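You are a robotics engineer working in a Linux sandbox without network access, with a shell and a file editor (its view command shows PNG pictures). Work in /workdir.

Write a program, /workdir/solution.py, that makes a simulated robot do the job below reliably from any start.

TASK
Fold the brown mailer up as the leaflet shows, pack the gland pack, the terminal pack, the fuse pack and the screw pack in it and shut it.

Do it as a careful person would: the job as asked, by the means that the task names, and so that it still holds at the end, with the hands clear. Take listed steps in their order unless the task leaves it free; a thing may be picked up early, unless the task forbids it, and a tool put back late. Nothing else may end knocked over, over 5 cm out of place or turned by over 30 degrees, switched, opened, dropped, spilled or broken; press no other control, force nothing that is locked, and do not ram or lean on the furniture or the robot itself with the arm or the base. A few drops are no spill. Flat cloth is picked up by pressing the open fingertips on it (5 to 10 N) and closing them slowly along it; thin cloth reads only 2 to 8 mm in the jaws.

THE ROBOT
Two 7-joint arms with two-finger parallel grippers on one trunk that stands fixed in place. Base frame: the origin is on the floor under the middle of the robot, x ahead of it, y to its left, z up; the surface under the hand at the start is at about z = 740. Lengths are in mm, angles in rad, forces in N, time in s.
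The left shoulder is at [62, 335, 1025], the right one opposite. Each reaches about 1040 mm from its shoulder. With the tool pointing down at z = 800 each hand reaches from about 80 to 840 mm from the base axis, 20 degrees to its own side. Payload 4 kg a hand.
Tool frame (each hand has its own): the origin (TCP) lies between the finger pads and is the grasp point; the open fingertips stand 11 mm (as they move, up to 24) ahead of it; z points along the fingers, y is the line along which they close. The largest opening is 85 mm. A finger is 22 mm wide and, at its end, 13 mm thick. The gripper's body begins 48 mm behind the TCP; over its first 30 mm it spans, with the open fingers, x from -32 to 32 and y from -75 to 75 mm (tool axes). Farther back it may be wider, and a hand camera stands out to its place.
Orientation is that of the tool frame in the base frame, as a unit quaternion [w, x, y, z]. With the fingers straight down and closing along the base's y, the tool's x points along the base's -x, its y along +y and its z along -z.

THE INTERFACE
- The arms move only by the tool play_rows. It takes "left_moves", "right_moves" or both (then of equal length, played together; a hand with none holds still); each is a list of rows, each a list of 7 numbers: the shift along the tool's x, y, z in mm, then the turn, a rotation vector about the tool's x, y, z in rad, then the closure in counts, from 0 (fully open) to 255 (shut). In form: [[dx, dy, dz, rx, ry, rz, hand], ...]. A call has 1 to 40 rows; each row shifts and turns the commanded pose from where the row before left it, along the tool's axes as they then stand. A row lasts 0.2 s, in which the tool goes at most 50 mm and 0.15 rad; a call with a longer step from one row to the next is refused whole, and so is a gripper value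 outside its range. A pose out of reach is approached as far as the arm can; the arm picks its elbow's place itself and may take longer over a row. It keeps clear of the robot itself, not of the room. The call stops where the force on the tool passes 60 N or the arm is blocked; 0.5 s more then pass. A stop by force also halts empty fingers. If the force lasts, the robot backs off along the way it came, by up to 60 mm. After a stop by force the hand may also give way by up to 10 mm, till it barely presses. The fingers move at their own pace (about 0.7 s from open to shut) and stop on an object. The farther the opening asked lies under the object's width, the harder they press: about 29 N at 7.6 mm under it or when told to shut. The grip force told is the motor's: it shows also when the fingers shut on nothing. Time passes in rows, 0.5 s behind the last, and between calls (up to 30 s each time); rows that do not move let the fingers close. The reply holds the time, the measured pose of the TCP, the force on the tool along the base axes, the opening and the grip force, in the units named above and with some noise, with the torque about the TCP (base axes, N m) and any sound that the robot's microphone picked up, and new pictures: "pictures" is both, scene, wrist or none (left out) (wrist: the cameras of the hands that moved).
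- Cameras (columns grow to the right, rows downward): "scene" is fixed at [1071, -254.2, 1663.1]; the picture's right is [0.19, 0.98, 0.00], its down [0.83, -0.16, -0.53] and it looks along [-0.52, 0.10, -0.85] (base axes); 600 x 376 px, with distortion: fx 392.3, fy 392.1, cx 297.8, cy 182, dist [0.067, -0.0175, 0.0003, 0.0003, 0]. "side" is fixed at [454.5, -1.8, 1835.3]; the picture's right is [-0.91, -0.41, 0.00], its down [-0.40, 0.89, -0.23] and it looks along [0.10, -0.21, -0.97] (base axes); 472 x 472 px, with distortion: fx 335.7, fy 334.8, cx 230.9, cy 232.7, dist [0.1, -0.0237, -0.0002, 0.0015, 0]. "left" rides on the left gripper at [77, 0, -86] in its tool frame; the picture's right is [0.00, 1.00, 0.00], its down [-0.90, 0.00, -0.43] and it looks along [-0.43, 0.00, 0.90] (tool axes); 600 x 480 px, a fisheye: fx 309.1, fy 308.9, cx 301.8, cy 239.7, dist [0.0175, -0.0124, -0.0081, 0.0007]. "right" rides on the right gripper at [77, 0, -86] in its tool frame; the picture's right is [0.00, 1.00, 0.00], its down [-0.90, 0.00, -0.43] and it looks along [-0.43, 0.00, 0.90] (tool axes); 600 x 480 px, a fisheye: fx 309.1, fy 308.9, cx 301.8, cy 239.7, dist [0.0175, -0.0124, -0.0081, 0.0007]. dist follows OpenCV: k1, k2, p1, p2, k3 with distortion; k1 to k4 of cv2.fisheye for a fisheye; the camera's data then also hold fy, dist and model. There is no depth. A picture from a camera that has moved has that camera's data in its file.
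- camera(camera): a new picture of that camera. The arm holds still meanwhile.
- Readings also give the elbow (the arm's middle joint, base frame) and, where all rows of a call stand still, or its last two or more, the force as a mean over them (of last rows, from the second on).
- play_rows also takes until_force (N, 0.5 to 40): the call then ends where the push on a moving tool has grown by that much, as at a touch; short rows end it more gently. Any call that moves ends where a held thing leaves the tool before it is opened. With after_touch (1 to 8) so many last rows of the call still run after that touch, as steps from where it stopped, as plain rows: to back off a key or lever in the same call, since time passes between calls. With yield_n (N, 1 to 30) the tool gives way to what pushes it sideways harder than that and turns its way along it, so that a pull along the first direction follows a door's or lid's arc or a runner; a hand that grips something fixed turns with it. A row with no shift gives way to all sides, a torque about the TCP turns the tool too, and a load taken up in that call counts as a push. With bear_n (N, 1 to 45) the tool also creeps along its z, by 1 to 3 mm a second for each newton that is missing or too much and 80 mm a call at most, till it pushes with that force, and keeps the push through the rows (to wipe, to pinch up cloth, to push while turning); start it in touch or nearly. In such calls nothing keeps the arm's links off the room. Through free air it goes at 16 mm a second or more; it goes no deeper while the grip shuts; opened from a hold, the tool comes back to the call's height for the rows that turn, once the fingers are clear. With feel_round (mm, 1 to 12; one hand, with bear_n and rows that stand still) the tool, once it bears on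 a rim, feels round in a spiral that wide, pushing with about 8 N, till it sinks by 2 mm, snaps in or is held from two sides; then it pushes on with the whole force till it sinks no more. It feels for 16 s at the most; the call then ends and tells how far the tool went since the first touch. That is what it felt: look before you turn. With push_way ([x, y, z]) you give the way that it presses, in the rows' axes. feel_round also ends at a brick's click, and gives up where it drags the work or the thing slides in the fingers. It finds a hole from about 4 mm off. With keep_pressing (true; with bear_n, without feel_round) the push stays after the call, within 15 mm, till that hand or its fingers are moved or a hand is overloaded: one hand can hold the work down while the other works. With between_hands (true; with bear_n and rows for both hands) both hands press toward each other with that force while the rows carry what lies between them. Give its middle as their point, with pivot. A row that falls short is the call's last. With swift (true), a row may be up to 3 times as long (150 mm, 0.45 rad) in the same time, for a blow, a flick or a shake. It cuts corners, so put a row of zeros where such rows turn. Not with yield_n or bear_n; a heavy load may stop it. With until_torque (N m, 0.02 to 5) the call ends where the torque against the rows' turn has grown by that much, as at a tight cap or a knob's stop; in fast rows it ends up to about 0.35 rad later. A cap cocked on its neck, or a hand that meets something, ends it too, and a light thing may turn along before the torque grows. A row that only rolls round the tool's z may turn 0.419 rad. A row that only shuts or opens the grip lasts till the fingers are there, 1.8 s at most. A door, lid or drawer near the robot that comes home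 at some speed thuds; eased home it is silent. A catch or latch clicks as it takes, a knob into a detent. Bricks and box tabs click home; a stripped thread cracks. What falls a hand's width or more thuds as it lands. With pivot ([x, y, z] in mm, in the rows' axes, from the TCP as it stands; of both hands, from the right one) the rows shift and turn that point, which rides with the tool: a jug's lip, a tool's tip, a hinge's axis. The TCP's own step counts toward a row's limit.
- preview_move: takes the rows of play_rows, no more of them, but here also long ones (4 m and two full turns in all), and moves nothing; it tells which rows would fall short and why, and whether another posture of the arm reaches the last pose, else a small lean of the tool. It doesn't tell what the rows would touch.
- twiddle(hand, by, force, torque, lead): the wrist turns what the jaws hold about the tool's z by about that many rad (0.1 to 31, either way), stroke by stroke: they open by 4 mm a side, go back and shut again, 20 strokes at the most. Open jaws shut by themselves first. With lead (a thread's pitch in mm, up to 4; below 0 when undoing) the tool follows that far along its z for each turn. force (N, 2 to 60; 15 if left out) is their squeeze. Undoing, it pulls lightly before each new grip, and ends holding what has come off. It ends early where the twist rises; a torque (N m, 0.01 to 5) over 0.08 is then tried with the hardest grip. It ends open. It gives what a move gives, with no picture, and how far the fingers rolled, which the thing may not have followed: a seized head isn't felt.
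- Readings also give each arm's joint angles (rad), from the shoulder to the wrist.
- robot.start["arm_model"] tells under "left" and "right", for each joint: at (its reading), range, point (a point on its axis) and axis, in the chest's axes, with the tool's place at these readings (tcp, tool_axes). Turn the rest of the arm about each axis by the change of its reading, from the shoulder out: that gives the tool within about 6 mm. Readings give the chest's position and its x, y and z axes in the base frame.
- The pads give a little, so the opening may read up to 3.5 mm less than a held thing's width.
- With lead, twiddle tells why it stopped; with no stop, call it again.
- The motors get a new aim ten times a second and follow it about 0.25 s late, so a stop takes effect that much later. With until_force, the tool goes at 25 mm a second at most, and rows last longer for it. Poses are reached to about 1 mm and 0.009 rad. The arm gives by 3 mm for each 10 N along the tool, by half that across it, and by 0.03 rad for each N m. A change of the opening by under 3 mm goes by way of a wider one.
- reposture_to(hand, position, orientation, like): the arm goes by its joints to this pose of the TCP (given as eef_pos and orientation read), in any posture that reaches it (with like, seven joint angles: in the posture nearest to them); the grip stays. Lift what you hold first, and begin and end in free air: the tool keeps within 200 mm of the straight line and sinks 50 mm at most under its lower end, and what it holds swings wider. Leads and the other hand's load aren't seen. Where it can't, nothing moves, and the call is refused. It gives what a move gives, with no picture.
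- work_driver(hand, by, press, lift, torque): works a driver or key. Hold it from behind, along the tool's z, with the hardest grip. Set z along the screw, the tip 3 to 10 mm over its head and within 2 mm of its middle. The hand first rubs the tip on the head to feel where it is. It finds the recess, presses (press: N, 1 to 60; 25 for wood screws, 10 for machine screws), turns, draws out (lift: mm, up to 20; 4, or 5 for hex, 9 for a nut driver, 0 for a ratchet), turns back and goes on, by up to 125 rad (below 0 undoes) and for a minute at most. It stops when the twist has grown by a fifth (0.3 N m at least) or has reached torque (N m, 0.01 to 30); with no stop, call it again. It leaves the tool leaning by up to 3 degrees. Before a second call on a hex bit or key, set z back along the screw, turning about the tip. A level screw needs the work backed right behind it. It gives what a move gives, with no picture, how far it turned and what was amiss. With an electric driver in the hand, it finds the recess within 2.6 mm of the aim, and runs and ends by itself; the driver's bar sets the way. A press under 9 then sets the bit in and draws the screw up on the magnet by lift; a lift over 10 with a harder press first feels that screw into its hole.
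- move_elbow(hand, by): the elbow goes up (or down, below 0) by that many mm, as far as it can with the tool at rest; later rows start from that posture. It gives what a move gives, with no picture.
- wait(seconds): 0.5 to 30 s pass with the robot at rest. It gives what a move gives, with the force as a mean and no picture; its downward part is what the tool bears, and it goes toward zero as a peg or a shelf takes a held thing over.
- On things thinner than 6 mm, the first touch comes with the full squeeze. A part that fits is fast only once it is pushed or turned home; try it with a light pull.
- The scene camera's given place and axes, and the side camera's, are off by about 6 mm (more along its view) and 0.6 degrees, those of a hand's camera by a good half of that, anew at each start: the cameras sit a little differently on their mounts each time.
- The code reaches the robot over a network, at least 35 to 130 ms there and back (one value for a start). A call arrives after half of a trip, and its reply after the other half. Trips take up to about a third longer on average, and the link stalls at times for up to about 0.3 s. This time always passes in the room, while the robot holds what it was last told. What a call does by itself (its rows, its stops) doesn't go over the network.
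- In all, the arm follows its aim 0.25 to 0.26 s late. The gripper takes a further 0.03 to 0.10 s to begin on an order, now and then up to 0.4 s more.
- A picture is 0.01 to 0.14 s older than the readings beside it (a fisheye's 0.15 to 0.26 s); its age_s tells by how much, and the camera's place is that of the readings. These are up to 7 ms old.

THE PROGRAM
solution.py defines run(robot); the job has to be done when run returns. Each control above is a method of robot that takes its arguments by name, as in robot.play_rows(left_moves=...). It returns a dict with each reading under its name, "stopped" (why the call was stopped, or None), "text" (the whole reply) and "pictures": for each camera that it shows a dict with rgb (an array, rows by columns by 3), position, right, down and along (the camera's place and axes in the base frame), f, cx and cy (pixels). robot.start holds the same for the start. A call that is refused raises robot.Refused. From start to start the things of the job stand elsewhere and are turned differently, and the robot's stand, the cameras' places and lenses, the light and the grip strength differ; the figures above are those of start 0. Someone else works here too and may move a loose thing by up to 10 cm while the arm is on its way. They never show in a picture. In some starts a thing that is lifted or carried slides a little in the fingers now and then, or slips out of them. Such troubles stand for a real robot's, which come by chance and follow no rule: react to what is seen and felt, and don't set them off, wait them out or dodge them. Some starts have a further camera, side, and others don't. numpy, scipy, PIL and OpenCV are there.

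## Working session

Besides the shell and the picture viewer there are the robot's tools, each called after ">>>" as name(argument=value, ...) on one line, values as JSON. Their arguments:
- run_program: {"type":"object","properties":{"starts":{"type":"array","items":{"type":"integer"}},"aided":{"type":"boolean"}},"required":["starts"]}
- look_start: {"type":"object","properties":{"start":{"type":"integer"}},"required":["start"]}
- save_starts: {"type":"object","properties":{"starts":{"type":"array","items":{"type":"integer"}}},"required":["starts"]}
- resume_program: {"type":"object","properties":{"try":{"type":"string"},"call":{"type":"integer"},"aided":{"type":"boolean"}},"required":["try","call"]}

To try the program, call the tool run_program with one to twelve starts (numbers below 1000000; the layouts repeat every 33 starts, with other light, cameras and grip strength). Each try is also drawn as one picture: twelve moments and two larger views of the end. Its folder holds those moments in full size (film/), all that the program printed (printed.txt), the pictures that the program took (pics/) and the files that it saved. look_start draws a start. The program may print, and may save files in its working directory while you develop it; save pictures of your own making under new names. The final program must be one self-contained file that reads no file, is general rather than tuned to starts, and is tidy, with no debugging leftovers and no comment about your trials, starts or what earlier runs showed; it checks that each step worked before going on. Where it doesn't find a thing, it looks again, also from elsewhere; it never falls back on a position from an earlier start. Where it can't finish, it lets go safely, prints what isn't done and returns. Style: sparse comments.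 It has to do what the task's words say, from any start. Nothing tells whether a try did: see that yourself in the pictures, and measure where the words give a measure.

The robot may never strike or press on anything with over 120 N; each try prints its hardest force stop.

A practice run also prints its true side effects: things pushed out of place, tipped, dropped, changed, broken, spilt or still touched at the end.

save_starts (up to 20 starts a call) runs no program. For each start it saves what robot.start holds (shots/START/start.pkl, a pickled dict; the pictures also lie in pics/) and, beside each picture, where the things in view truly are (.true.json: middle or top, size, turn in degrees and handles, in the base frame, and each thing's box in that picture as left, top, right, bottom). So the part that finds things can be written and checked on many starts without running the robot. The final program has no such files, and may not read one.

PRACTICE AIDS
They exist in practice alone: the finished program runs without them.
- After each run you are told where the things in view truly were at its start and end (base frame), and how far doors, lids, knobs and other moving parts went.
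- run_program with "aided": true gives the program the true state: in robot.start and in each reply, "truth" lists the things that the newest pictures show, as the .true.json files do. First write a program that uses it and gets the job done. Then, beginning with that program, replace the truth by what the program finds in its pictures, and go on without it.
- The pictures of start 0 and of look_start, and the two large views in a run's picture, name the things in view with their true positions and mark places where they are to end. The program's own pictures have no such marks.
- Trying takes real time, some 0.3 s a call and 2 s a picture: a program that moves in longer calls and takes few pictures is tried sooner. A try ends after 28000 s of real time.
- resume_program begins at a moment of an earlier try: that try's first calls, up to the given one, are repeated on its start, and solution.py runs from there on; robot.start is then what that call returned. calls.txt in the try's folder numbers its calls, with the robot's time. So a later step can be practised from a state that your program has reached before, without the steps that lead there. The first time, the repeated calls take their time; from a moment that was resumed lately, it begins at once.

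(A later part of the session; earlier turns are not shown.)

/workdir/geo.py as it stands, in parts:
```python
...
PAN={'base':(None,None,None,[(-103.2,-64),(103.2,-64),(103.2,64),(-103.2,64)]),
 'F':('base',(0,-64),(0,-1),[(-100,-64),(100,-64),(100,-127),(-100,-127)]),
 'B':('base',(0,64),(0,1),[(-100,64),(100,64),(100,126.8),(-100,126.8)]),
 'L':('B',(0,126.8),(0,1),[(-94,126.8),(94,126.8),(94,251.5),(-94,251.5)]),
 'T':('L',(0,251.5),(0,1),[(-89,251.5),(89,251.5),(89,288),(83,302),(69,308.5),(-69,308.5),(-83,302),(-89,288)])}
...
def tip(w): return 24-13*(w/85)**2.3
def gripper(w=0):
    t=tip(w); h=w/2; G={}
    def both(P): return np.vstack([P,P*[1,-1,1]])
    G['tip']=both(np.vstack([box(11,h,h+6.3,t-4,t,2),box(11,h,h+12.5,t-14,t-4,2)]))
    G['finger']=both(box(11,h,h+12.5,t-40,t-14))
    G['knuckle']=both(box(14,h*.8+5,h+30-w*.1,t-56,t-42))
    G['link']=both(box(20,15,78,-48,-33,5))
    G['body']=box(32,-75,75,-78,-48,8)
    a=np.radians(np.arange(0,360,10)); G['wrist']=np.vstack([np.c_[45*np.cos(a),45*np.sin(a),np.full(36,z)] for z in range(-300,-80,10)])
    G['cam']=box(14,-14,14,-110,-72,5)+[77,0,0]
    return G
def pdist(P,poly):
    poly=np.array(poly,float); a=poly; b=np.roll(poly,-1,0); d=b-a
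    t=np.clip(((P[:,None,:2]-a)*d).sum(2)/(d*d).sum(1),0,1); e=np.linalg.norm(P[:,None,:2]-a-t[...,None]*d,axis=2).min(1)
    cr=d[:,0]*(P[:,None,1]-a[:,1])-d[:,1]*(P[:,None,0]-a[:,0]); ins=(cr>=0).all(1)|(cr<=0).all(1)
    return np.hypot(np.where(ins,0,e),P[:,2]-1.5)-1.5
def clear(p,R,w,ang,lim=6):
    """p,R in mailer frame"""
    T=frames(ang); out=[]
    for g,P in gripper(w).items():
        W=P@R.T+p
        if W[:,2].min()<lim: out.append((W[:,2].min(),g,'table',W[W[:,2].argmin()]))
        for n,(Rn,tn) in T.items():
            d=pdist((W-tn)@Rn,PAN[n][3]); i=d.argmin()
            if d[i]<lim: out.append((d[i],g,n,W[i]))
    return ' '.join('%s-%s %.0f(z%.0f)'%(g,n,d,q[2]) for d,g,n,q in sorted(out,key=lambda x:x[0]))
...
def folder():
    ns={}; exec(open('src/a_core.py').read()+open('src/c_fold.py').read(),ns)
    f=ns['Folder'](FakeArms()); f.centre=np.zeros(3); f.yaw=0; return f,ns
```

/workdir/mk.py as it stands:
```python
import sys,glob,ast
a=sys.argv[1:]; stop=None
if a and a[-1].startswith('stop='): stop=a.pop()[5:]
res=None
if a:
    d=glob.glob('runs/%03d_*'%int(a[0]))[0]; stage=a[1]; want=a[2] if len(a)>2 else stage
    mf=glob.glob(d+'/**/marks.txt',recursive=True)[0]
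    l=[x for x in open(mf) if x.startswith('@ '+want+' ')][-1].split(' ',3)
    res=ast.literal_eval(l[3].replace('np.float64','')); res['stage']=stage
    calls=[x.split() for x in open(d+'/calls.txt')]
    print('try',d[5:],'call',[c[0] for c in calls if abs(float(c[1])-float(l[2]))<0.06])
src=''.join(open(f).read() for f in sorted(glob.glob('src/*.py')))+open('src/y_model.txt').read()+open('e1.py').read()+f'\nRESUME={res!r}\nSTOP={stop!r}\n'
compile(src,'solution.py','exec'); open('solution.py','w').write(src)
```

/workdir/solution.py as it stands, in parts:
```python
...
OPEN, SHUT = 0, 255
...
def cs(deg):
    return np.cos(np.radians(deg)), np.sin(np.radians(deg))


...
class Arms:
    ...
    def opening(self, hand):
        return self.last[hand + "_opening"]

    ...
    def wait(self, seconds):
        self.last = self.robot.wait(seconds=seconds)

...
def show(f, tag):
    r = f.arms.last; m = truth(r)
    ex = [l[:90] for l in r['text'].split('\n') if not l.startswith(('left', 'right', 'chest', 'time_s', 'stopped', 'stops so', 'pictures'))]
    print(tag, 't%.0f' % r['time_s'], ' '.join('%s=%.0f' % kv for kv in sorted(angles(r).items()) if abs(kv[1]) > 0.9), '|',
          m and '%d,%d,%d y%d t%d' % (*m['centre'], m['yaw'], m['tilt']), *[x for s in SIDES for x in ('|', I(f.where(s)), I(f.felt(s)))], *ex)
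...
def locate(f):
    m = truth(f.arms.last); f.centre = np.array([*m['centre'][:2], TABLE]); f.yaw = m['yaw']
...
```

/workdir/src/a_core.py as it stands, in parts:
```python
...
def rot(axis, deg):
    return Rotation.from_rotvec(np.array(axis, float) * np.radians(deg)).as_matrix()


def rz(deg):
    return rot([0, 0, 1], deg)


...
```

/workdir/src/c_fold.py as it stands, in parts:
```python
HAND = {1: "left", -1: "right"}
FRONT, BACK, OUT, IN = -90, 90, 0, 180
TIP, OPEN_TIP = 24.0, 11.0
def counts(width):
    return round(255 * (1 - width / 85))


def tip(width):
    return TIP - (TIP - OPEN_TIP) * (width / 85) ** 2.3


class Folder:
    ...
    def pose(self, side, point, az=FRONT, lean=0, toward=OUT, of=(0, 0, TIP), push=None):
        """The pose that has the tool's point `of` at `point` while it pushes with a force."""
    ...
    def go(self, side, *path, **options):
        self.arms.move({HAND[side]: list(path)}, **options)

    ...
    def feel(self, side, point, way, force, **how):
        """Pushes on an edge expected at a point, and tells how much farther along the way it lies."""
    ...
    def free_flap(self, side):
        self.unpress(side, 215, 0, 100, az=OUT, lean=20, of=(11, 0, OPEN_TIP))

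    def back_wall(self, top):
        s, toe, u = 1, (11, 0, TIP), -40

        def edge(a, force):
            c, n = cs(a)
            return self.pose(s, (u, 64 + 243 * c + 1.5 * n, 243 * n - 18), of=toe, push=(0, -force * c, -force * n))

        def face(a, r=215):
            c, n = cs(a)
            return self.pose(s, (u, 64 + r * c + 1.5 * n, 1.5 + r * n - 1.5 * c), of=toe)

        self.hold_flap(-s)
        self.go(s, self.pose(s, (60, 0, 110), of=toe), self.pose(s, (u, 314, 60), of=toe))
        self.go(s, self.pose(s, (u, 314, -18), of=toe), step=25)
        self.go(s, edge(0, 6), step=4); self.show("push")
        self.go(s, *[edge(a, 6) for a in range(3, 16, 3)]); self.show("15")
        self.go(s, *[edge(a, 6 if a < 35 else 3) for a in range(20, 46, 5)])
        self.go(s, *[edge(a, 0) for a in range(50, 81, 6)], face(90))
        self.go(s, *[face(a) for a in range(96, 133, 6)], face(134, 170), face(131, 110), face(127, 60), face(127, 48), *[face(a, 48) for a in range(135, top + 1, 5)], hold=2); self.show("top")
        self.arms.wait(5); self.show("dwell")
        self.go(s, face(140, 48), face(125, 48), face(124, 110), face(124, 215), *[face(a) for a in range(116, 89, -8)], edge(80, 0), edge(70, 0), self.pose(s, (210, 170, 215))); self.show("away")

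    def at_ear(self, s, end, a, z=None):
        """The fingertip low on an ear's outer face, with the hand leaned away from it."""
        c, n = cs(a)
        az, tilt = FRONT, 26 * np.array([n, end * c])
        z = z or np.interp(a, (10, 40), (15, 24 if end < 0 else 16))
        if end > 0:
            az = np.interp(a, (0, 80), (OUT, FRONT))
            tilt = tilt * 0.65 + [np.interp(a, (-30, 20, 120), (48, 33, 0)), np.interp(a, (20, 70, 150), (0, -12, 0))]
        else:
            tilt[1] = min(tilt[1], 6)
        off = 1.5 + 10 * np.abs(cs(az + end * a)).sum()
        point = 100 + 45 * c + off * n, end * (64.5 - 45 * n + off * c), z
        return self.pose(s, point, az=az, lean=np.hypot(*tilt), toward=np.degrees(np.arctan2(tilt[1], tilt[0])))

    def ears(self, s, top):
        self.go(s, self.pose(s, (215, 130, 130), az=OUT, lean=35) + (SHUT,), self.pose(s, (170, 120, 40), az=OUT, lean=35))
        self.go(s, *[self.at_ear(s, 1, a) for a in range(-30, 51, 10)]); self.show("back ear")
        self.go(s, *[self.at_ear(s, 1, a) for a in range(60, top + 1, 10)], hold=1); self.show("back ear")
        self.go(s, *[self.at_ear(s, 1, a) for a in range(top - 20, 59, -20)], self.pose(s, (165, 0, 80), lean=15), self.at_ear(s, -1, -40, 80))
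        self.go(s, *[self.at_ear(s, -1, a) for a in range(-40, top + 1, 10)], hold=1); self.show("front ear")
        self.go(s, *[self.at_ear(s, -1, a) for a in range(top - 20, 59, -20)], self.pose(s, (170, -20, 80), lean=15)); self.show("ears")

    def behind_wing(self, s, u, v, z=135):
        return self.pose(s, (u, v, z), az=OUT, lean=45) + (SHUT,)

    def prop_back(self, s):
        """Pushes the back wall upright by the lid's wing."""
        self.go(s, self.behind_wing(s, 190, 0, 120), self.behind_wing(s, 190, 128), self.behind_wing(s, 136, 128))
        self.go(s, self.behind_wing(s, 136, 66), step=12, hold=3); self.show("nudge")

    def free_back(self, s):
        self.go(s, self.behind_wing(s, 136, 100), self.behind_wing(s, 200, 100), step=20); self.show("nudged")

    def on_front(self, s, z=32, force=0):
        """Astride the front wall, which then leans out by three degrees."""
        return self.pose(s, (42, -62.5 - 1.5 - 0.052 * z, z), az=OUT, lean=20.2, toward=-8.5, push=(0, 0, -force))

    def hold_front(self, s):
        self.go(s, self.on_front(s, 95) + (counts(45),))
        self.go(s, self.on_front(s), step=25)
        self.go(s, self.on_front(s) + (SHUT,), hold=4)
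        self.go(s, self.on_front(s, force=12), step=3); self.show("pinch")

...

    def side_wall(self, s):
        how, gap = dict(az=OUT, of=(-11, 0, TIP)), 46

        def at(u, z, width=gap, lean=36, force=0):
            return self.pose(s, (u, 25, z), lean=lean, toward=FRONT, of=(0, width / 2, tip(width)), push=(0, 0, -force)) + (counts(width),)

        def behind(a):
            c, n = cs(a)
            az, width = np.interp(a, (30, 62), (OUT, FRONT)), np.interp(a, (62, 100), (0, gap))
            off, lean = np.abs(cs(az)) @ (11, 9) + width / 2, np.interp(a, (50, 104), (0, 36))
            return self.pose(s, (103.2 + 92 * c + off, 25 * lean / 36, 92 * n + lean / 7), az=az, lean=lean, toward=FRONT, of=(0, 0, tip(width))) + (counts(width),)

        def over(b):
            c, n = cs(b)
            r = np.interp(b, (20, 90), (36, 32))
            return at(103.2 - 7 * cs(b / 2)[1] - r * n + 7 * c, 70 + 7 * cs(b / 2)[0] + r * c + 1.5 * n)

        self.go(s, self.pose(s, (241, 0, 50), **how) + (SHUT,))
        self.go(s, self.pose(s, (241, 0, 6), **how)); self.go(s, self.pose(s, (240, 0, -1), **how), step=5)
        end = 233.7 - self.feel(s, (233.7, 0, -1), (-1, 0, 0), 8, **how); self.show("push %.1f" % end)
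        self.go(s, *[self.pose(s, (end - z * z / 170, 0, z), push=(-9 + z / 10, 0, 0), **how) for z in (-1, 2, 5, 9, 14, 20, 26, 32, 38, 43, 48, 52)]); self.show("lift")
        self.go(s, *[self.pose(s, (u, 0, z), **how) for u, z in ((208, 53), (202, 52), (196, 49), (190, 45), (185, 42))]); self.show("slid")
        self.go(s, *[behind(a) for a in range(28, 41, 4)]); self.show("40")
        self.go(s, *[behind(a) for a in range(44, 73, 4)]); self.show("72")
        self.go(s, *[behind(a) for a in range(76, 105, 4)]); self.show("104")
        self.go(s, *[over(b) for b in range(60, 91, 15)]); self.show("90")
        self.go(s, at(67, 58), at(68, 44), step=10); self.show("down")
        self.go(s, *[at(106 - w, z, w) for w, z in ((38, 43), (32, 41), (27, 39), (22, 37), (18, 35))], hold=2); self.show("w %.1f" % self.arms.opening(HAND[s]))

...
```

View /workdir/start0/pics/000_scene.png

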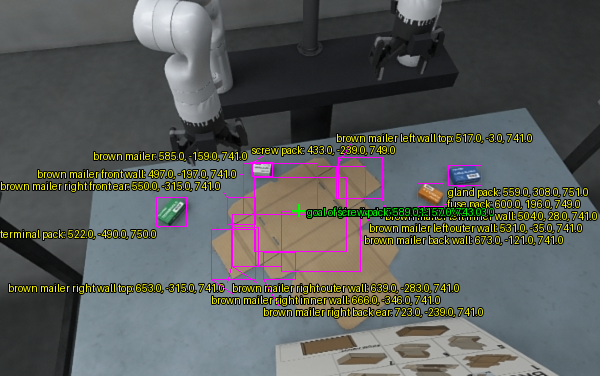

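```bash
cd /workdir && cut -c1-230 runs/034_start13/printed.txt | head -20; echo; cut -c1-200 runs/027_start13/printed.txt | head -24; cut -c1-30 runs/027_start13/marks.txt runs/034_start13/marks.txt 2>/dev/null; ls runs/027_start13
```

```text
-- ears1
pinch t94 B=83 F=87 L=3 lBE=-10 lFE=-12 | 510,4,742 y89 t0 | (208.6 178.2 216.4) (0.2 0.1 0.5)
back ear t103 B=83 F=88 lFE=-12 rBE=50 rFE=-12 | 511,4,742 y90 t0 | (139.0 39.1 16.6) (1.5 -0.4 -0.6)
back ear t106 B=79 F=88 L=3 lFE=-12 rBE=154 rFE=-12 | 510,3,741 y90 t0 | (61.9 35.9 18.2) (-0.2 -0.9 1.1)
front ear t117 B=72 F=87 lFE=-12 rBE=74 rFE=159 | 510,3,742 y90 t0 | (62.9 -32.6 24.4) (0.1 -0.4 0.9)
ears t120 F=87 lFE=-12 rBE=74 rFE=84 | 511,4,742 y90 t0 | (169.2 -15.9 78.0) (-0.4 1.0 0.1)
-- side1
push 234.0 t126 B=72 F=87 lFE=-12 rBE=74 rFE=84 | 511,4,742 y90 t0 | (245.0 0.5 -0.1) (5.4 -0.9 4.6)
lift t128 B=72 F=87 lFE=-12 rBE=74 rFE=84 rIW=7 rOW=6 rWT=7 | 510,3,742 y90 t0 | (240.0 3.1 29.1) (4.4 0.6 0.2)
24 t130 B=72 F=87 lFE=-12 rBE=74 rFE=84 rIW=16 rOW=6 rWT=20 | 510,2,742 y90 t0 | (225.5 1.9 43.4) (5.3 1.4 1.2)
36 t131 F=87 lFE=-12 rBE=74 rFE=84 rIW=19 rWT=50 | 510,2,741 y90 t0 | (199.5 1.3 57.3) (3.8 1.5 4.8)
60 t135 F=87 lFE=-12 rBE=74 rFE=84 rIW=5 rWT=23 | 510,3,742 y90 t0 | (164.6 3.4 85.0) (0.2 0.4 -0.5)
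up t138 F=87 lFE=-12 rBE=74 rFE=84 rIW=5 rWT=23 | 511,3,742 y90 t0 | (133.1 3.0 102.5) (-0.8 0.4 -0.3)
45 t139 F=87 L=2 lFE=-12 rBE=74 rFE=84 rIW=5 rWT=23 | 511,3,742 y90 t0 | (100.9 3.7 94.5) (0.7 0.4 -0.6)
90 t140 B=72 F=87 L=2 lFE=-12 rBE=74 rFE=84 rWT=23 | 511,3,742 y90 t0 | (85.4 4.6 68.1) (-0.6 -0.0 0.0)
down t141 B=72 F=87 lFE=-12 rBE=74 rFE=84 rIW=5 rWT=23 | 511,4,742 y90 t0 | (86.8 3.3 51.9) (-0.2 0.2 0.0)
down t142 B=72 F=87 lFE=-12 rBE=74 rFE=84 rIW=5 rWT=23 | 511,4,742 y89 t0 | (87.5 3.2 36.1) (0.9 0.4 -0.6)
w30 30.4 t143 B=72 F=88 lFE=-12 rBE=74 rFE=85 rIW=5 rWT=23 | 511,4,742 y90 t0 | (91.5 2.6 35.7) (-0.9 0.5 -0.6)
w20 20.5 t144 B=72 F=88 lFE=-12 rBE=74 rFE=85 rIW=5 rWT=23 | 511,4,742 y89 t0 | (96.8 2.7 35.9) (0.5 0.3 0.3)
w14 14.4 t145 B=72 F=88 lFE=-12 rBE=74 rFE=86 rIW=5 rWT=23 | 511,4,742 y89 t0 | (99.3 2.8 36.0) (0.7 0.1 -0.1)

-- front
push t34  | 508,4,741 y90 t0 | L (28.9 -137.6 0.0) (-0.1 -13.5 1.4) R (31.6 32.0 3.7) (7.1 2.5 43.4)
lift1 t36 F=27 | 507,5,741 y90 t0 | L (30.4 -129.7 29.1) (0.2 -11.9 0.5) R (31.1 32.4 3.6) (7.0 2.7 44.9)
rel t38 F=8 | 507,5,741 y90 t0 | L (29.3 -140.9 1.3) (0.1 0.9 0.3) R (31.1 32.4 3.6) (6.3 3.1 43.9)
lift2 t42 F=52 | 507,5,741 y90 t0 | L (27.9 -113.2 42.2) (-2.5 -6.7 2.7) R (31.0 32.4 3.6) (6.3 2.8 43.9)
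top t45 F=145 lFE=-20 rFE=-20 | 507,5,741 y91 t0 | L (74.4 -34.3 30.7) (1.6 -5.0 15.9) R (30.8 32.3 3.7) (6.8 2.9 43.6)
away t53 F=86 lFE=-13 rFE=-13 | 507,5,741 y91 t0 | L (74.9 -119.5 90.1) (-0.0 0.4 -0.7) R (30.8 32.4 3.7) (6.3 3.4 44.9)
-- back
push t66 F=86 lFE=-13 | 507,5,742 y90 t0 | L (-38.5 318.2 -18.0) (1.3 4.1 0.7) R (200.5 0.9 -6.8) (2.5 2.5 31.1)
15 t68 F=86 L=8 T=2 lFE=-13 | 508,5,742 y90 t0 | L (-37.7 310.3 43.3) (0.3 4.8 0.5) R (200.5 1.0 -6.8) (0.5 2.7 31.4)
top t77 B=142 F=86 L=4 lBE=-10 lFE=-13 rBE=-10 | 510,4,741 y90 t0 | L (-40.4 36.7 29.1) (5.8 12.8 18.4) R (200.6 0.6 -6.8) (0.8 1.4 30.6)
dwell t83 B=148 F=86 L=4 lBE=-28 lFE=-13 rBE=-28 | 510,4,741 y90 t0 | L (-40.6 34.0 25.6) (3.8 8.1 12.8) R (200.6 0.5 -6.8) (1.0 1.7 31.2)
away t88 B=85 F=86 lBE=-10 lFE=-13 | 510,4,742 y90 t0 | L (211.5 170.7 217.1) (0.4 0.2 -0.2) R (200.6 0.3 -6.8) (0.6 2.2 31.9)
-- ears1
back ear t99 B=73 L=3 lBE=-10 lFE=-13 rBE=154 rLW=-2 | 510,4,742 y90 t0 | L (68.2 38.1 36.4) (-0.9 -1.2 0.2) R (200.6 0.4 -6.9) (0.5 2.7 32.5)
front ear t106 F=115 lBE=-7 lFE=-13 rBE=82 rWT=1 | 488,1,741 y95 t0 | L (67.6 -37.2 35.6) (0.4 -1.2 1.5) R (200.5 0.9 -7.4) (3.0 3.2 30.3)
ears t108 lBE=-7 lFE=-13 rBE=82 rFE=3 rIW=1 rWT=1 | 488,1,742 y95 t0 | L (139.6 -19.2 100.3) (0.2 -0.4 -0.6) R (200.4 0.9 -7.5) (2.4 4.2 30.4)
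-- ears2
TROUBLE stopped in row 4 (right hand): the held thing left the tool; the commanded pose is now the measured one
at t109 lBE=-7 lFE=-13 rBE=82 rFE=3 rIW=1 rWT=1 | 488,1,742 y95 t0 | L (139.1 -19.9 100.0) (-1.4 -0.0 0.2) R (200.4 -1.0 22.7) (0.4 -0.3 0.5)
[0.183, 0.667, -0.319, 1.569, 0.246, 0.946, -0.579] [-0.077, 0.731, -0.18, 1.854, -0.424, 0.581, -1.264]
@ front 26.1 {'aim': {'left': 
@ back 54.7 {'aim': {'left': (
@ ears1 87.5 {'aim': {'left': 
@ ears2 108.1 {'aim': {'left':
@ ears1 86.2 {'aim': {'left': 
@ side1 119.7 {'aim': {'left':
@ end 150.5 {'aim': {'left': (
calls.txt
film
film.png
marks.txt
printed.txt
solution.py
```

```bash
cd /workdir && grep -A3 '^STAGES' runs/034_start13/solution.py | cut -c1-400; python3 - <<'E'
import re
s=open('src/c_fold.py').read()
s=s.replace('''self.arms.wait(5); self.show("dwell")''','''self.arms.wait(15); self.show("dwell")''')
s=s.replace('''for a in range(60, top + 1, 10)], hold=1); self.show("back ear")''','''for a in range(60, top + 1, 10)]); self.arms.wait(6); self.show("back ear")''')
s=s.replace('''for a in range(-40, top + 1, 10)], hold=1); self.show("front ear")''','''for a in range(-40, top + 1, 10)]); self.arms.wait(6); self.show("front ear")''')
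i=s.index('    def side_wall')
s=s[:i]+'''    def astride(self, s, u, z, width, lean=0, v=0, force=0):
        """The inner fingertip at u, the outer one beyond the side wall."""
        return self.pose(s, (u, v, z), lean=lean, toward=FRONT, of=(0, width / 2, tip(width)), push=(0, 0, -force)) + (counts(width),)

    def side_wall(self, s):
        how, gap = dict(az=OUT, of=(-11, 0, TIP)), 46

        def behind(a):
            c, n = cs(a)
            az, width = np.interp(a, (30, 62), (OUT, FRONT)), np.interp(a, (62, 100), (0, gap))
            off = np.abs(cs(az)) @ (11, 9) + width / 2
            return self.pose(s, (103.2 + 92 * c + off, 0, 92 * n), az=az, of=(0, 0, tip(width))) + (counts(width),)

        def over(b):
            c, n = cs(b)
            r = np.interp(b, (20, 90), (36, 32))
            return self.astride(s, 103.2 - 7 * cs(b / 2)[1] - r * n + 7 * c, 66 + 7 * cs(b / 2)[0] + r * c + 1.5 * n, gap)

        self.go(s, self.pose(s, (241, 0, 50), **how) + (SHUT,))
        self.go(s, self.pose(s, (241, 0, 6), **how)); self.go(s, self.pose(s, (240, 0, -1), **how), step=5)
        end = 233.7 - self.feel(s, (233.7, 0, -1), (-1, 0, 0), 8, **how); self.show("push %.1f" % end)
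        self.go(s, *[self.pose(s, (end - z * z / 170, 0, z), push=(-9 + z / 10, 0, 0), **how) for z in (-1, 2, 5, 9, 14, 20, 26, 32, 38, 43, 48, 52)]); self.show("lift")
        self.go(s, *[self.pose(s, (u, 0, z), **how) for u, z in ((208, 53), (202, 52), (196, 49), (190, 45), (185, 42))]); self.show("slid")
        self.go(s, *[behind(a) for a in range(28, 73, 4)]); self.show("72")
        self.go(s, *[behind(a) for a in range(76, 105, 4)]); self.show("104")
        self.go(s, *[over(b) for b in range(60, 91, 15)]); self.show("90")

    def lock_side(self, s):
        for u, z, w in ((62, 64, 50), (65, 55, 48), (69, 40, 44), (76, 34, 32), (86, 25, 20), (92, 18, 13)):
            self.go(s, self.astride(s, u, z, w), step=8, hold=1); self.show("w%d %.1f" % (w, self.arms.opening(HAND[s])))
        self.go(s, self.astride(s, 95.7, 12, 9), hold=2); self.show("w9 %.1f" % self.arms.opening(HAND[s]))
        self.go(s, self.astride(s, 95.7, 12, 9)[:2] + (SHUT,), hold=4); self.show("shut %.1f" % self.arms.opening(HAND[s]))
'''
open('src/c_fold.py','w').write(s)
E
cat > e1.py <<'E'
SIDES=(1,)
STAGES=[('back',lambda f:(locate(f),f.back_wall(160))),('ears1',lambda f:(f.free_flap(-1),locate(f),f.hold_front(-1),f.ears(1,160))),
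('side1',lambda f:(f.prop_back(1),f.free_back(1),f.side_wall(1))),('lock',lambda f:(f.lock_side(1)))]
E
python3 mk.py 27 back
```

```text
STAGES=[('ears1',lambda f:(f.free_flap(-1),locate(f),f.hold_front(-1),f.ears(1,160))),('side1',lambda f:(f.side_wall(1)))]

RESUME={'aim': {'left': ([336.0, 215.0, 979.0], [3.141593, 0.0, 0.0]), 'right': ([502.542, -203.053, 740.627], [-2.031623, 2.031623, 0.35823])}, 'grip': {'left': 255, 'right': 0}, 'centre': [506.0, 5.0, 740.0], 'yaw': 90.0, 'stage': 'ears1'}
STOP=None
try 027_start13 call ['26']
```

>>> resume_program(try="027_start13", call=26, aided=true)

```text
start 13: the program ran to its end; ended at 178 s after 46 calls; force stops 0; side effects: kit box front is still touched; kit box right side is still touched; kit box right inner is still touched; picture: runs/041_start13/film.png
truly, at the start (base frame, mm): brown mailer middle [675.0, 100.0, 741.0], turned 97.0 degrees; gland pack middle [732.0, 377.0, 751.0], turned -51.0 degrees; brown mailer inside top [671.0, 100.0, 743.0], turned 97.0 degrees; terminal pack middle [564.0, -339.0, 750.0], turned 5.0 degrees; fuse pack middle [528.0, 341.0, 749.0], turned -80.0 degrees; screw pack middle [600.0, -181.0, 749.0], turned -57.0 degrees; brown mailer right inner wall middle [650.0, 303.0, 741.0], turned to 0.0 degrees (shut 90.0, open 0.0); brown mailer right back ear middle [566.0, 216.0, 741.0], turned to 0.0 degrees (shut 90.0, open 0.0); brown mailer left lid wing middle [501.0, -38.0, 741.0], turned to 0.0 degrees (shut 90.0, open 0.0); brown mailer right wall top middle [654.0, 269.0, 741.0], turned to 0.0 degrees (shut 90.0, open 0.0); brown mailer right lid wing middle [471.0, 191.0, 741.0], turned to 0.0 degrees (shut 90.0, open 0.0); brown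 mailer left back ear middle [598.0, -39.0, 741.0], turned to 0.0 degrees (shut 90.0, open 0.0); brown mailer right outer wall middle [658.0, 234.0, 741.0], turned to 0.0 degrees (shut 90.0, open 0.0); brown mailer left inner wall middle [701.0, -102.0, 741.0], turned to 0.0 degrees (shut 90.0, open 0.0); brown mailer left wall top middle [697.0, -68.0, 741.0], turned to 0.0 degrees (shut 90.0, open 0.0); brown mailer left outer wall middle [692.0, -34.0, 741.0], turned to 0.0 degrees (shut 90.0, open 0.0)
truly, at the end (base frame, mm): brown mailer middle [512.0, 4.0, 741.0], turned 89.0 degrees; gland pack middle [732.0, 377.0, 751.0], turned -51.0 degrees; brown mailer inside top [508.0, 4.0, 743.0], turned 89.0 degrees; terminal pack middle [564.0, -339.0, 750.0], turned 5.0 degrees; fuse pack middle [528.0, 341.0, 749.0], turned -80.0 degrees; screw pack middle [519.0, -252.0, 749.0], turned -4.0 degrees; brown mailer right wall top middle [514.0, 105.0, 805.0], turned to 84.8 degrees (shut 90.0, open 0.0); brown mailer right inner wall middle [514.0, 94.0, 775.0], turned to 81.6 degrees (shut 90.0, open 0.0); brown mailer right outer wall middle [514.0, 108.0, 773.0], turned to 89.0 degrees (shut 90.0, open 0.0); brown mailer right front ear middle [551.0, 104.0, 773.0], turned to 89.5 degrees (shut 90.0, open 0.0); brown mailer right back ear middle [476.0, 105.0, 774.0], turned to 89.4 degrees (shut 90.0, open 0.0); brown mailer front wall middle [578.0, 3.0, 773.0], turned to 87.3 degrees (shut 90.0, open 0.0); brown mailer left front ear middle [582.0, -125.0, 771.0], turned to -12.0 degrees (shut 90.0, open 0.0); brown mailer right lid wing middle [445.0, 121.0, 868.0], turned to 0.8 degrees (shut 90.0, open 0.0); brown mailer left outer wall middle [510.0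, -131.0, 742.0], turned to 0.1 degrees (shut 90.0, open 0.0); brown mailer back wall middle [446.0, 5.0, 773.0], turned to 85.5 degrees (shut 90.0, open 0.0)
truly, parts that move: brown mailer right inner wall turns from 90 (shut) to 0 (open) degrees: 0 at the start, 0 to 81.6 on the way, 81.6 at the end; brown mailer right back ear turns from 90 (shut) to 0 (open) degrees: 0 at the start, -27.8 to 155.4 on the way, 89.4 at the end; brown mailer left lid wing turns from 90 (shut) to 0 (open) degrees: 0 at the start, 0 to 0 on the way, 0 at the end; brown mailer right wall top turns from 90 (shut) to 0 (open) degrees: 0 at the start, 0 to 95.1 on the way, 84.8 at the end; brown mailer right lid wing turns from 90 (shut) to 0 (open) degrees: 0 at the start, 0 to 0.9 on the way, 0.8 at the end; brown mailer left back ear turns from 90 (shut) to 0 (open) degrees: 0 at the start, -27.8 to 0 on the way, -12.6 at the end; brown mailer right outer wall turns from 90 (shut) to 0 (open) degrees: 0 at the start, -0.1 to 89.1 on the way, 89 at the end; brown mailer left inner wall turns from 90 (shut) to 0 (open) degrees: 0 at the start, 0 to 0.5 on the way, 0.3 at the end
 | (-40.9 33.1 26.8) (2.1 5.2 10.9)
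away t96 B=89 F=85 L=5 lBE=-13 lFE=-12 | 512,4,742 y89 t0 | (211.7 171.1 218.0) (0.6 -0.7 0.0)
-- ears1
pinch t104 B=87 F=87 L=5 lBE=-13 lFE=-12 rFE=-12 | 511,5,742 y89 t0 | (205.6 182.8 217.4) (-0.8 0.9 -0.3)
back ear t112 B=87 F=88 lFE=-12 rBE=49 rFE=-12 | 512,4,741 y89 t0 | (138.8 38.5 17.2) (0.1 1.3 0.4)
back ear t122 B=80 F=87 L=5 lFE=-12 rBE=155 rFE=-12 | 511,4,742 y90 t0 | (62.9 36.4 18.4) (0.3 -0.4 0.1)
front ear t138 B=73 F=88 lFE=-12 rBE=73 rFE=156 | 512,4,742 y89 t0 | (62.7 -31.7 25.4) (0.2 0.4 0.1)
ears t141 F=88 lFE=-12 rBE=73 rFE=92 | 512,4,742 y90 t0 | (169.1 -14.1 79.1) (-0.5 -0.3 0.1)
-- side1
nudge t147 B=91 F=88 L=4 lBE=-13 lFE=-12 rBE=73 rFE=92 | 512,4,742 y90 t0 | (137.8 70.0 134.2) (-0.1 0.3 0.0)
nudged t149 B=89 F=88 L=4 lBE=-13 lFE=-12 rFE=92 | 511,4,742 y90 t0 | (201.1 105.0 133.8) (-0.3 0.8 0.4)
push 233.3 t154 B=88 F=87 lFE=-12 rBE=73 rFE=92 | 511,3,742 y90 t0 | (244.3 3.6 -0.2) (6.4 0.2 4.9)
lift t157 B=88 F=87 lFE=-12 rBE=73 rFE=92 rIW=11 rOW=12 rWT=12 | 512,1,741 y90 t0 | (229.3 4.5 51.5) (3.5 0.8 1.3)
slid t159 B=88 F=87 lFE=-12 rBE=73 rFE=92 rIW=25 rOW=3 rWT=46 | 511,1,741 y90 t0 | (196.9 3.2 42.2) (1.9 -0.3 1.2)
72 t163 B=83 F=88 lFE=-12 rBE=76 rFE=92 rIW=22 rOW=36 rWT=59 | 511,2,741 y90 t0 | (147.7 3.7 88.4) (1.9 -0.2 0.9)
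104 t165 F=88 L=4 lFE=-12 rBE=85 rFE=92 rIW=21 rOW=66 rWT=63 | 512,2,741 y90 t0 | (112.6 4.6 87.7) (0.2 0.5 0.9)
90 t166 F=87 L=4 lFE=-12 rBE=88 rFE=92 rIW=21 rOW=79 rWT=73 | 511,3,741 y90 t0 | (89.0 4.5 70.6) (0.2 -0.9 1.1)
-- lock
w50 50.0 t168 F=87 L=4 lFE=-12 rBE=88 rFE=92 rIW=21 rOW=82 rWT=79 | 511,3,742 y90 t0 | (87.0 4.7 62.4) (0.6 1.0 0.8)
w48 48.6 t169 B=82 F=87 lFE=-12 rBE=88 rFE=92 rIW=33 rOW=84 rWT=76 | 512,3,741 y89 t0 | (86.8 3.4 54.9) (-2.6 2.2 3.6)
w44 44.6 t170 B=84 F=87 lFE=-12 rBE=89 rFE=92 rIW=55 rOW=87 rWT=76 | 511,3,741 y90 t0 | (91.1 3.8 39.7) (-0.5 -2.1 2.0)
w32 31.7 t171 B=84 F=87 lFE=-12 rBE=89 rFE=91 rIW=58 rOW=88 rWT=86 | 511,4,741 y90 t0 | (91.2 4.8 34.9) (-2.1 0.7 1.8)
w20 21.1 t173 B=86 F=87 lFE=-12 rBE=90 rFE=90 rIW=67 rOW=89 rWT=95 | 512,4,741 y89 t0 | (94.9 0.6 27.7) (1.8 2.4 5.1)
w13 19.7 t175 B=86 F=87 lFE=-12 rBE=89 rFE=90 rIW=76 rOW=89 rWT=89 | 512,4,741 y89 t0 | (95.9 -0.1 27.8) (-0.3 5.4 14.4)
w9 18.5 t176 B=86 F=87 lFE=-12 rBE=89 rFE=90 rIW=79 rOW=89 rWT=86 | 512,4,741 y89 t0 | (96.2 -0.2 27.8) (1.5 8.9 27.1)
shut 18.4 t178 B=86 F=87 lFE=-12 rBE=89 rFE=90 rIW=82 rOW=89 rWT=85 | 512,4,741 y89 t0 | (96.3 -0.6 27.7) (2.0 8.8 27.0)
```

```bash
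cd /workdir
python3 - <<'E'
s=open('src/c_fold.py').read()
i=s.index('    def lock_side')
s=s[:i]+'''    def lock_side(self, s):
        for u, z, w in ((62, 64, 50), (65, 55, 48), (69, 40, 44), (72, 28, 38), (73, 19, 35), (80, 19, 27), (86, 20, 20), (91, 21, 14), (94, 22, 10)):
            self.go(s, self.astride(s, u, z, w), step=8, hold=1); self.show("w%d %.1f" % (w, self.arms.opening(HAND[s])))
        self.go(s, self.astride(s, 95.7, 22, 9)[:2] + (SHUT,), hold=4); self.show("shut %.1f" % self.arms.opening(HAND[s]))
        for z in (18, 14, 10):
            self.go(s, self.astride(s, 95.7, z, 9)[:2] + (SHUT,), step=2, hold=2); self.show("z%d %.1f" % (z, self.arms.opening(HAND[s])))
        self.go(s, self.astride(s, 95.7, 18, 9)[:2] + (SHUT,), step=4)
        self.go(s, self.astride(s, 85, 18, 30), hold=3); self.show("open")
        self.go(s, self.astride(s, 85, 100, 30)); self.show("off")
'''
open('src/c_fold.py','w').write(s)
E
python3 mk.py 41 lock
```

```text
try 041_start13 call ['63']
```

>>> resume_program(try="041_start13", call=63, aided=true)

```text
start 13: the program ran to its end; ended at 190 s after 17 calls; force stops 0; side effects: kit box front is still touched; picture: runs/042_start13/film.png
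truly, at the start (base frame, mm): brown mailer middle [675.0, 100.0, 741.0], turned 97.0 degrees; gland pack middle [732.0, 377.0, 751.0], turned -51.0 degrees; brown mailer inside top [671.0, 100.0, 743.0], turned 97.0 degrees; terminal pack middle [564.0, -339.0, 750.0], turned 5.0 degrees; fuse pack middle [528.0, 341.0, 749.0], turned -80.0 degrees; screw pack middle [600.0, -181.0, 749.0], turned -57.0 degrees; brown mailer right inner wall middle [650.0, 303.0, 741.0], turned to 0.0 degrees (shut 90.0, open 0.0); brown mailer right back ear middle [566.0, 216.0, 741.0], turned to 0.0 degrees (shut 90.0, open 0.0); brown mailer left lid wing middle [501.0, -38.0, 741.0], turned to 0.0 degrees (shut 90.0, open 0.0); brown mailer right wall top middle [654.0, 269.0, 741.0], turned to 0.0 degrees (shut 90.0, open 0.0); brown mailer right lid wing middle [471.0, 191.0, 741.0], turned to 0.0 degrees (shut 90.0, open 0.0); brown mailer left back ear middle [598.0, -39.0, 741.0], turned to 0.0 degrees (shut 90.0, open 0.0); brown mailer right outer wall middle [658.0, 234.0, 741.0], turned to 0.0 degrees (shut 90.0, open 0.0); brown mailer left inner wall middle [701.0, -102.0, 741.0], turned to 0.0 degrees (shut 90.0, open 0.0); brown mailer left wall top middle [697.0, -68.0, 741.0], turned to 0.0 degrees (shut 90.0, open 0.0); brown mailer left outer wall middle [692.0, -34.0, 741.0], turned to 0.0 degrees (shut 90.0, open 0.0)
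truly, at the end (base frame, mm): brown mailer middle [512.0, 5.0, 742.0], turned 89.0 degrees; gland pack middle [732.0, 377.0, 751.0], turned -51.0 degrees; brown mailer inside top [508.0, 5.0, 743.0], turned 89.0 degrees; terminal pack middle [564.0, -339.0, 750.0], turned 5.0 degrees; fuse pack middle [528.0, 341.0, 749.0], turned -80.0 degrees; screw pack middle [520.0, -256.0, 749.0], turned -4.0 degrees; brown mailer front wall middle [577.0, 4.0, 773.0], turned to 87.4 degrees (shut 90.0, open 0.0); brown mailer right lid wing middle [445.0, 121.0, 868.0], turned to 1.0 degrees (shut 90.0, open 0.0); brown mailer left front ear middle [582.0, -124.0, 771.0], turned to -12.0 degrees (shut 90.0, open 0.0); brown mailer right front ear middle [550.0, 103.0, 773.0], turned to 92.4 degrees (shut 90.0, open 0.0); brown mailer right back ear middle [476.0, 104.0, 774.0], turned to 92.1 degrees (shut 90.0, open 0.0); brown mailer left outer wall middle [510.0, -130.0, 742.0], turned to 0.1 degrees (shut 90.0, open 0.0); brown mailer lid middle [443.0, 5.0, 867.0], turned to 2.9 degrees (shut 90.0, open 0.0); brown mailer right outer wall middle [513.0, 140.0, 742.0], turned to 0.0 degrees (shut 90.0, open 0.0); brown mailer right inner wall middle [514.0, 201.0, 763.0], turned to 30.7 degrees (shut 90.0, open 0.0); brown mailer right wall top middle [514.0, 174.0, 742.0], turned to 10.6 degrees (shut 90.0, open 0.0)
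truly, parts that move: brown mailer right inner wall turns from 90 (shut) to 0 (open) degrees: 0 at the start, 0 to 56.2 on the way, 30.7 at the end; brown mailer right back ear turns from 90 (shut) to 0 (open) degrees: 0 at the start, -29.5 to 157.3 on the way, 92.1 at the end; brown mailer left lid wing turns from 90 (shut) to 0 (open) degrees: 0 at the start, 0 to 0 on the way, 0 at the end; brown mailer right wall top turns from 90 (shut) to 0 (open) degrees: 0 at the start, 0 to 12.1 on the way, 10.6 at the end; brown mailer right lid wing turns from 90 (shut) to 0 (open) degrees: 0 at the start, 0 to 1.1 on the way, 1 at the end; brown mailer left back ear turns from 90 (shut) to 0 (open) degrees: 0 at the start, -29.5 to 0.5 on the way, -13.5 at the end; brown mailer right outer wall turns from 90 (shut) to 0 (open) degrees: 0 at the start, -0.2 to 11.8 on the way, 0 at the end; brown mailer left inner wall turns from 90 (shut) to 0 (open) degrees: 0 at the start, 0 to 0.5 on the way, 0.4 at the end
-- lock
w50 50.3 t170 B=87 F=87 L=4 lFE=-12 rBE=74 rFE=92 rLW=1 rWT=11 | 512,4,742 y90 t0 | (87.7 3.8 61.7) (-0.5 0.5 0.0)
w48 48.3 t171 B=87 F=87 lFE=-12 rBE=74 rFE=92 rIW=31 rLW=1 rWT=11 | 512,4,742 y90 t0 | (90.1 2.5 52.9) (0.1 0.4 -0.5)
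w44 45.2 t172 B=92 F=87 lFE=-12 rBE=73 rFE=92 rIW=31 rLW=1 rWT=11 | 512,4,741 y90 t0 | (92.5 0.6 44.3) (1.1 -3.5 9.2)
w38 42.6 t174 B=92 F=88 lFE=-12 rBE=74 rFE=92 rIW=31 rLW=1 rWT=11 | 512,3,741 y90 t0 | (100.3 -1.4 40.2) (13.2 1.1 23.9)
w35 39.7 t175 B=92 F=87 lFE=-12 rBE=100 rFE=105 rIW=31 rLW=1 rWT=11 | 510,0,741 y91 t0 | (90.0 -0.3 20.8) (0.8 -2.2 3.9)
w27 36.3 t176 B=92 F=87 lFE=-12 rBE=101 rFE=105 rIW=31 rLW=1 rWT=11 | 509,1,741 y91 t0 | (92.2 0.6 21.6) (-1.3 -0.8 3.8)
w20 36.2 t177 B=91 F=86 lFE=-12 rBE=99 rFE=102 rIW=31 rLW=1 rWT=11 | 509,1,741 y91 t0 | (94.9 1.6 21.9) (-0.8 -2.0 1.8)
w14 35.8 t178 B=91 F=86 lFE=-12 rBE=96 rFE=99 rIW=31 rLW=1 rWT=11 | 508,2,741 y91 t0 | (97.9 2.0 22.5) (-0.7 -2.6 0.3)
w10 35.8 t179 B=91 F=86 lFE=-12 rBE=96 rFE=99 rIW=31 rLW=1 rWT=11 | 508,2,741 y91 t0 | (98.9 2.6 22.7) (0.7 -2.9 0.8)
shut 35.5 t181 B=91 F=86 lFE=-12 rBE=94 rFE=97 rIW=31 rLW=1 rWT=11 | 508,2,741 y91 t0 | (100.4 2.6 23.2) (0.2 -2.1 0.5)
z18 35.2 t182 B=91 F=86 lFE=-12 rBE=96 rFE=99 rIW=31 rLW=1 rWT=11 | 508,2,741 y91 t0 | (98.9 2.3 23.0) (0.4 0.3 6.5)
z14 35.2 t184 B=91 F=86 lFE=-12 rBE=96 rFE=99 rIW=31 rLW=1 rWT=11 | 508,2,741 y91 t0 | (98.3 2.3 22.8) (-0.4 2.3 12.0)
z10 36.4 t185 B=91 F=86 lFE=-12 rBE=97 rFE=100 rIW=31 rLW=1 rWT=11 | 508,2,741 y91 t0 | (97.3 2.3 21.3) (-2.1 2.7 17.2)
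open t187 B=91 F=86 lFE=-12 rBE=95 rFE=98 rIW=31 rLW=1 rWT=11 | 508,2,741 y91 t0 | (99.4 2.1 21.5) (-0.1 -1.0 4.6)
off t190 F=87 L=3 lFE=-12 rBE=92 rFE=92 rIW=31 rLW=1 rWT=11 | 512,5,741 y89 t0 | (100.3 0.1 96.0) (-0.0 0.5 -0.3)
```

```bash
cd /workdir
python3 - <<'E'
s=open('src/c_fold.py').read()
a=s.index('    def ears('); b=s.index('    def behind_wing')
s=s[:a]+'''    def ears(self, s, top):
        def fold(end, first):
            self.go(s, *[self.at_ear(s, end, a) for a in range(first, top + 1, 10)])
            self.arms.wait(6); self.show("ear")
            self.go(s, self.at_ear(s, end, 145), self.at_ear(s, end, 130), self.at_ear(s, end, 125, out=35), self.at_ear(s, end, 125, 85, out=35))

        self.go(s, self.pose(s, (215, 130, 130), az=OUT, lean=35) + (SHUT,), self.pose(s, (170, 120, 40), az=OUT, lean=35))
        fold(1, -30); self.show("back ear")
        self.go(s, self.pose(s, (150, -40, 90), lean=15), self.at_ear(s, -1, -40, 80))
        fold(-1, -40); self.show("ears")

'''+s[b:]
s=s.replace("def at_ear(self, s, end, a, z=None):","def at_ear(self, s, end, a, z=None, out=0):")
s=s.replace("point = 100 + 45 * c + off * n, end * (64.5 - 45 * n + off * c), z","point = 100 + (45 + out) * c + off * n, end * (64.5 - (45 + out) * n + off * c), z")
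a=s.index('    def side_wall'); b=s.index('    def lock_side')
s=s[:a]+'''    def tipped(self, s, deg):
        """The hand on the front wall, with the mailer tipped about the foot of this hand's side wall."""
        (p, R), Q = self.on_front(s), rz(self.yaw)
        turn, pivot = rot(s * Q[:, 1], deg), self.centre + s * 103.2 * Q[:, 0]
        return pivot + turn @ (p - pivot), turn @ R

    def side_wall(self, s):
        gap = 54

        def under(a, back=0):
            """The fingers' side touches the flap's edge, 20 mm from their tip."""
            c, n = cs(a)
            az, width = np.interp(a, (54, 86), (OUT, FRONT)), np.interp(a, (78, 94), (0, gap))
            off = np.abs(cs(az)) @ (11, 11) + width / 2
            lean, overlap = np.interp(a, (14, 54), (45, 0)), np.interp(a, (54, 94), (20, 26))
            p, R = self.pose(s, (104.7 + 130 * c + off * cs(lean)[0] + back, 0, 130 * n - off * cs(lean)[1]), az=az, lean=lean, of=(0, 0, tip(width) - overlap))
            return p, R, counts(width)

        def over(b):
            c, n = cs(b)
            r = np.interp(b, (10, 90), (39, 36))
            return self.astride(s, 103.2 - r * n + 7 * c, 65 + r * c + 1.5 * n, gap)

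        self.go(s, self.pose(s, (290, 0, 80), az=OUT, lean=45) + (SHUT,), under(14, 35))
        self.go(-s, self.tipped(-s, 4), self.tipped(-s, 8), turn=0.04); self.show("tipped")
        self.go(s, under(14), step=20)
        self.go(-s, self.tipped(-s, 4), self.on_front(-s), self.on_front(-s, force=12), turn=0.04); self.show("under")
        self.go(s, *[under(a) for a in range(18, 55, 4)]); self.show("54")
        self.go(s, *[under(a) for a in range(58, 95, 4)]); self.show("94")
        self.go(s, *[over(b) for b in range(15, 46, 10)]); self.show("45")
        self.go(s, *[over(b) for b in range(60, 91, 15)]); self.show("90")

'''+s[b:]
s=s.replace("((62, 64, 50), (65, 55, 48), (69, 40, 44),","((60, 60, 54), (64, 50, 50), (69, 40, 44),")
open('src/c_fold.py','w').write(s)
E
cat > t4.py <<'E'
from geo import *
f,ns=folder(); globals().update({k:ns[k] for k in 'cs FRONT OUT BACK'.split()})
log=[]
f.go=lambda s,*p,**k: log.extend((s,x) for x in p); f.show=lambda t: log.append((0,t))
f.side_wall(1)
for s,x in log:
    if s==0: print('--',x)
    elif s==1:
        w=85*(1-x[2]/255) if len(x)>2 else 0
        t=x[0]+x[1]@[0,0,tip(w)]
        best=None
        for ow in range(0,190,1):
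            ang=dict(F=87,B=88,rFE=90,rBE=90,rOW=min(ow,90),rWT=4+max(0,ow-90),rIW=4)
            c=clear(x[0],x[1],w,ang,-0.2)
            if 'rIW' in c: best=ow
        ang=dict(F=87,B=88,rFE=90,rBE=90,rOW=min((best or 0)+1,90),rWT=4+max(0,(best or 0)+1-90),rIW=4)
        print(t.round(0),round(w),best,clear(x[0],x[1],w,ang,8))
E
timeout 500 python3 t4.py
```

```text
(no output)
```

```bash
cd /workdir && python3 - <<'E'
s=open('geo.py').read()
s=s.replace("def gripper(w=0):","import functools\n@functools.lru_cache(None)\ndef gripper(w=0):")
s=s.replace("            d=pdist((W-tn)@Rn,PAN[n][3]); i=d.argmin()\n            if d[i]<lim: out.append((d[i],g,n,W[i]))",
"""            if only and n not in only: continue
            L=(W-tn)@Rn; po=np.array(PAN[n][3]); k=(abs(L[:,2]-1.5)<lim+2)&(L[:,:2]>po.min(0)-lim-2).all(1)&(L[:,:2]<po.max(0)+lim+2).all(1)
            if not k.any(): continue
            d=pdist(L[k],PAN[n][3]); i=d.argmin()
            if d[i]<lim: out.append((d[i],g,n,W[k][i]))""").replace("def clear(p,R,w,ang,lim=6):","def clear(p,R,w,ang,lim=6,only=None):")
open('geo.py','w').write(s)
s=open('t4.py').read()
s=s.replace("clear(x[0],x[1],w,ang,-0.2)","clear(x[0],x[1],w,ang,0,['rIW'])").replace("range(0,190,1)","range(0,190,2)").replace("if 'rIW' in c: best=ow","if 'rIW' in c and (best is None or ow-best<=2): best=ow")
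open('t4.py','w').write(s)
E
time OMP_NUM_THREADS=1 OPENBLAS_NUM_THREADS=1 timeout 200 python3 -u t4.py; nproc
```

```text
[290.   0.  80.] 0 None 
[259.   0.  10.] 0 None tip-table 2(z2)
-- tipped
[224.   0.  10.] 0 8 finger-rIW -1(z30) tip-rIW 1(z27) tip-table 2(z2)
-- under
[224.   0.  18.] 0 12 finger-rIW -1(z38) tip-rIW 1(z36)
[222.   0.  26.] 0 16 finger-rIW -1(z46) tip-rIW 1(z44)
[220.   0.  34.] 0 20 finger-rIW -1(z55) tip-rIW 1(z52)
[218.   0.  42.] 0 24 finger-rIW -1(z63) tip-rIW 1(z60)
[215.   0.  50.] 0 28 finger-rIW -0(z70) tip-rIW 1(z67)
[211.   0.  58.] 0 32 finger-rIW -0(z77) tip-rIW 1(z74)
[207.   0.  65.] 0 36 finger-rIW -0(z84) tip-rIW 1(z81)
[203.   0.  72.] 0 40 finger-rIW -0(z94) tip-rIW 1(z88)
[198.   0.  79.] 0 44 finger-rIW -0(z100) tip-rIW 1(z94)
[192.   0.  85.] 0 48 finger-rIW -1(z106) tip-rIW 1(z99)
-- 54
[187.   0.  90.] 0 52 finger-rIW -1(z110) tip-rIW 1(z104)
[180.   0.  94.] 0 56 finger-rIW -1(z114) tip-rIW 1(z108)
[173.   0.  97.] 0 62 finger-rIW 1(z121) tip-rIW 4(z111)
[165.   0. 100.] 0 66 finger-rIW 1(z124) tip-rIW 4(z114)
[156.   0. 102.] 0 70 finger-rIW 1(z126) tip-rIW 3(z116)
[146.   0. 104.] 0 74 finger-rIW 1(z127) tip-rIW 2(z118)
[142.   0. 105.] 14 78 finger-rIW 1(z128) tip-rIW 1(z119)
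[138.   0. 105.] 27 64 finger-rIW 0(z122) tip-rIW 1(z119)
[136.   0. 105.] 40 62 finger-rIW 1(z122) tip-rIW 1(z119)
[134.   0. 104.] 54 60 tip-rIW 1(z118) finger-rIW 1(z118)
-- 94
[127.   0. 103.] 54 62 finger-rIW -1(z120) tip-rIW -0(z117)
[120.   0. 100.] 54 66 finger-rIW 0(z124) tip-rIW 3(z114)
[114.   0.  97.] 54 68 finger-rIW -1(z124) tip-rIW 2(z111)
[109.   0.  93.] 54 72 finger-rIW 2(z126) tip-rIW 5(z107) knuckle-rIW 6(z135)
-- 45
[102.   0.  85.] 54 74 knuckle-rIW -1(z127) finger-rIW -1(z125) tip-rIW 3(z99) link-rIW 7(z137)
[97.  0. 76.] 54 82 link-rIW -0(z128)
[94.  0. 66.] 54 78 link-rIW -1(z129) knuckle-rIW 0(z122) finger-rIW 2(z106) body-rIW 2(z134) tip-rIW 3(z80) tip-rWT 4(z70) tip-rOW 5(z66)
-- 90
2
real	0m7.091s
user	0m6.880s
sys	0m0.096s
```

```bash
cd /workdir && python3 mk.py 41 ears1
```

```text
try 041_start13 call ['38']
```

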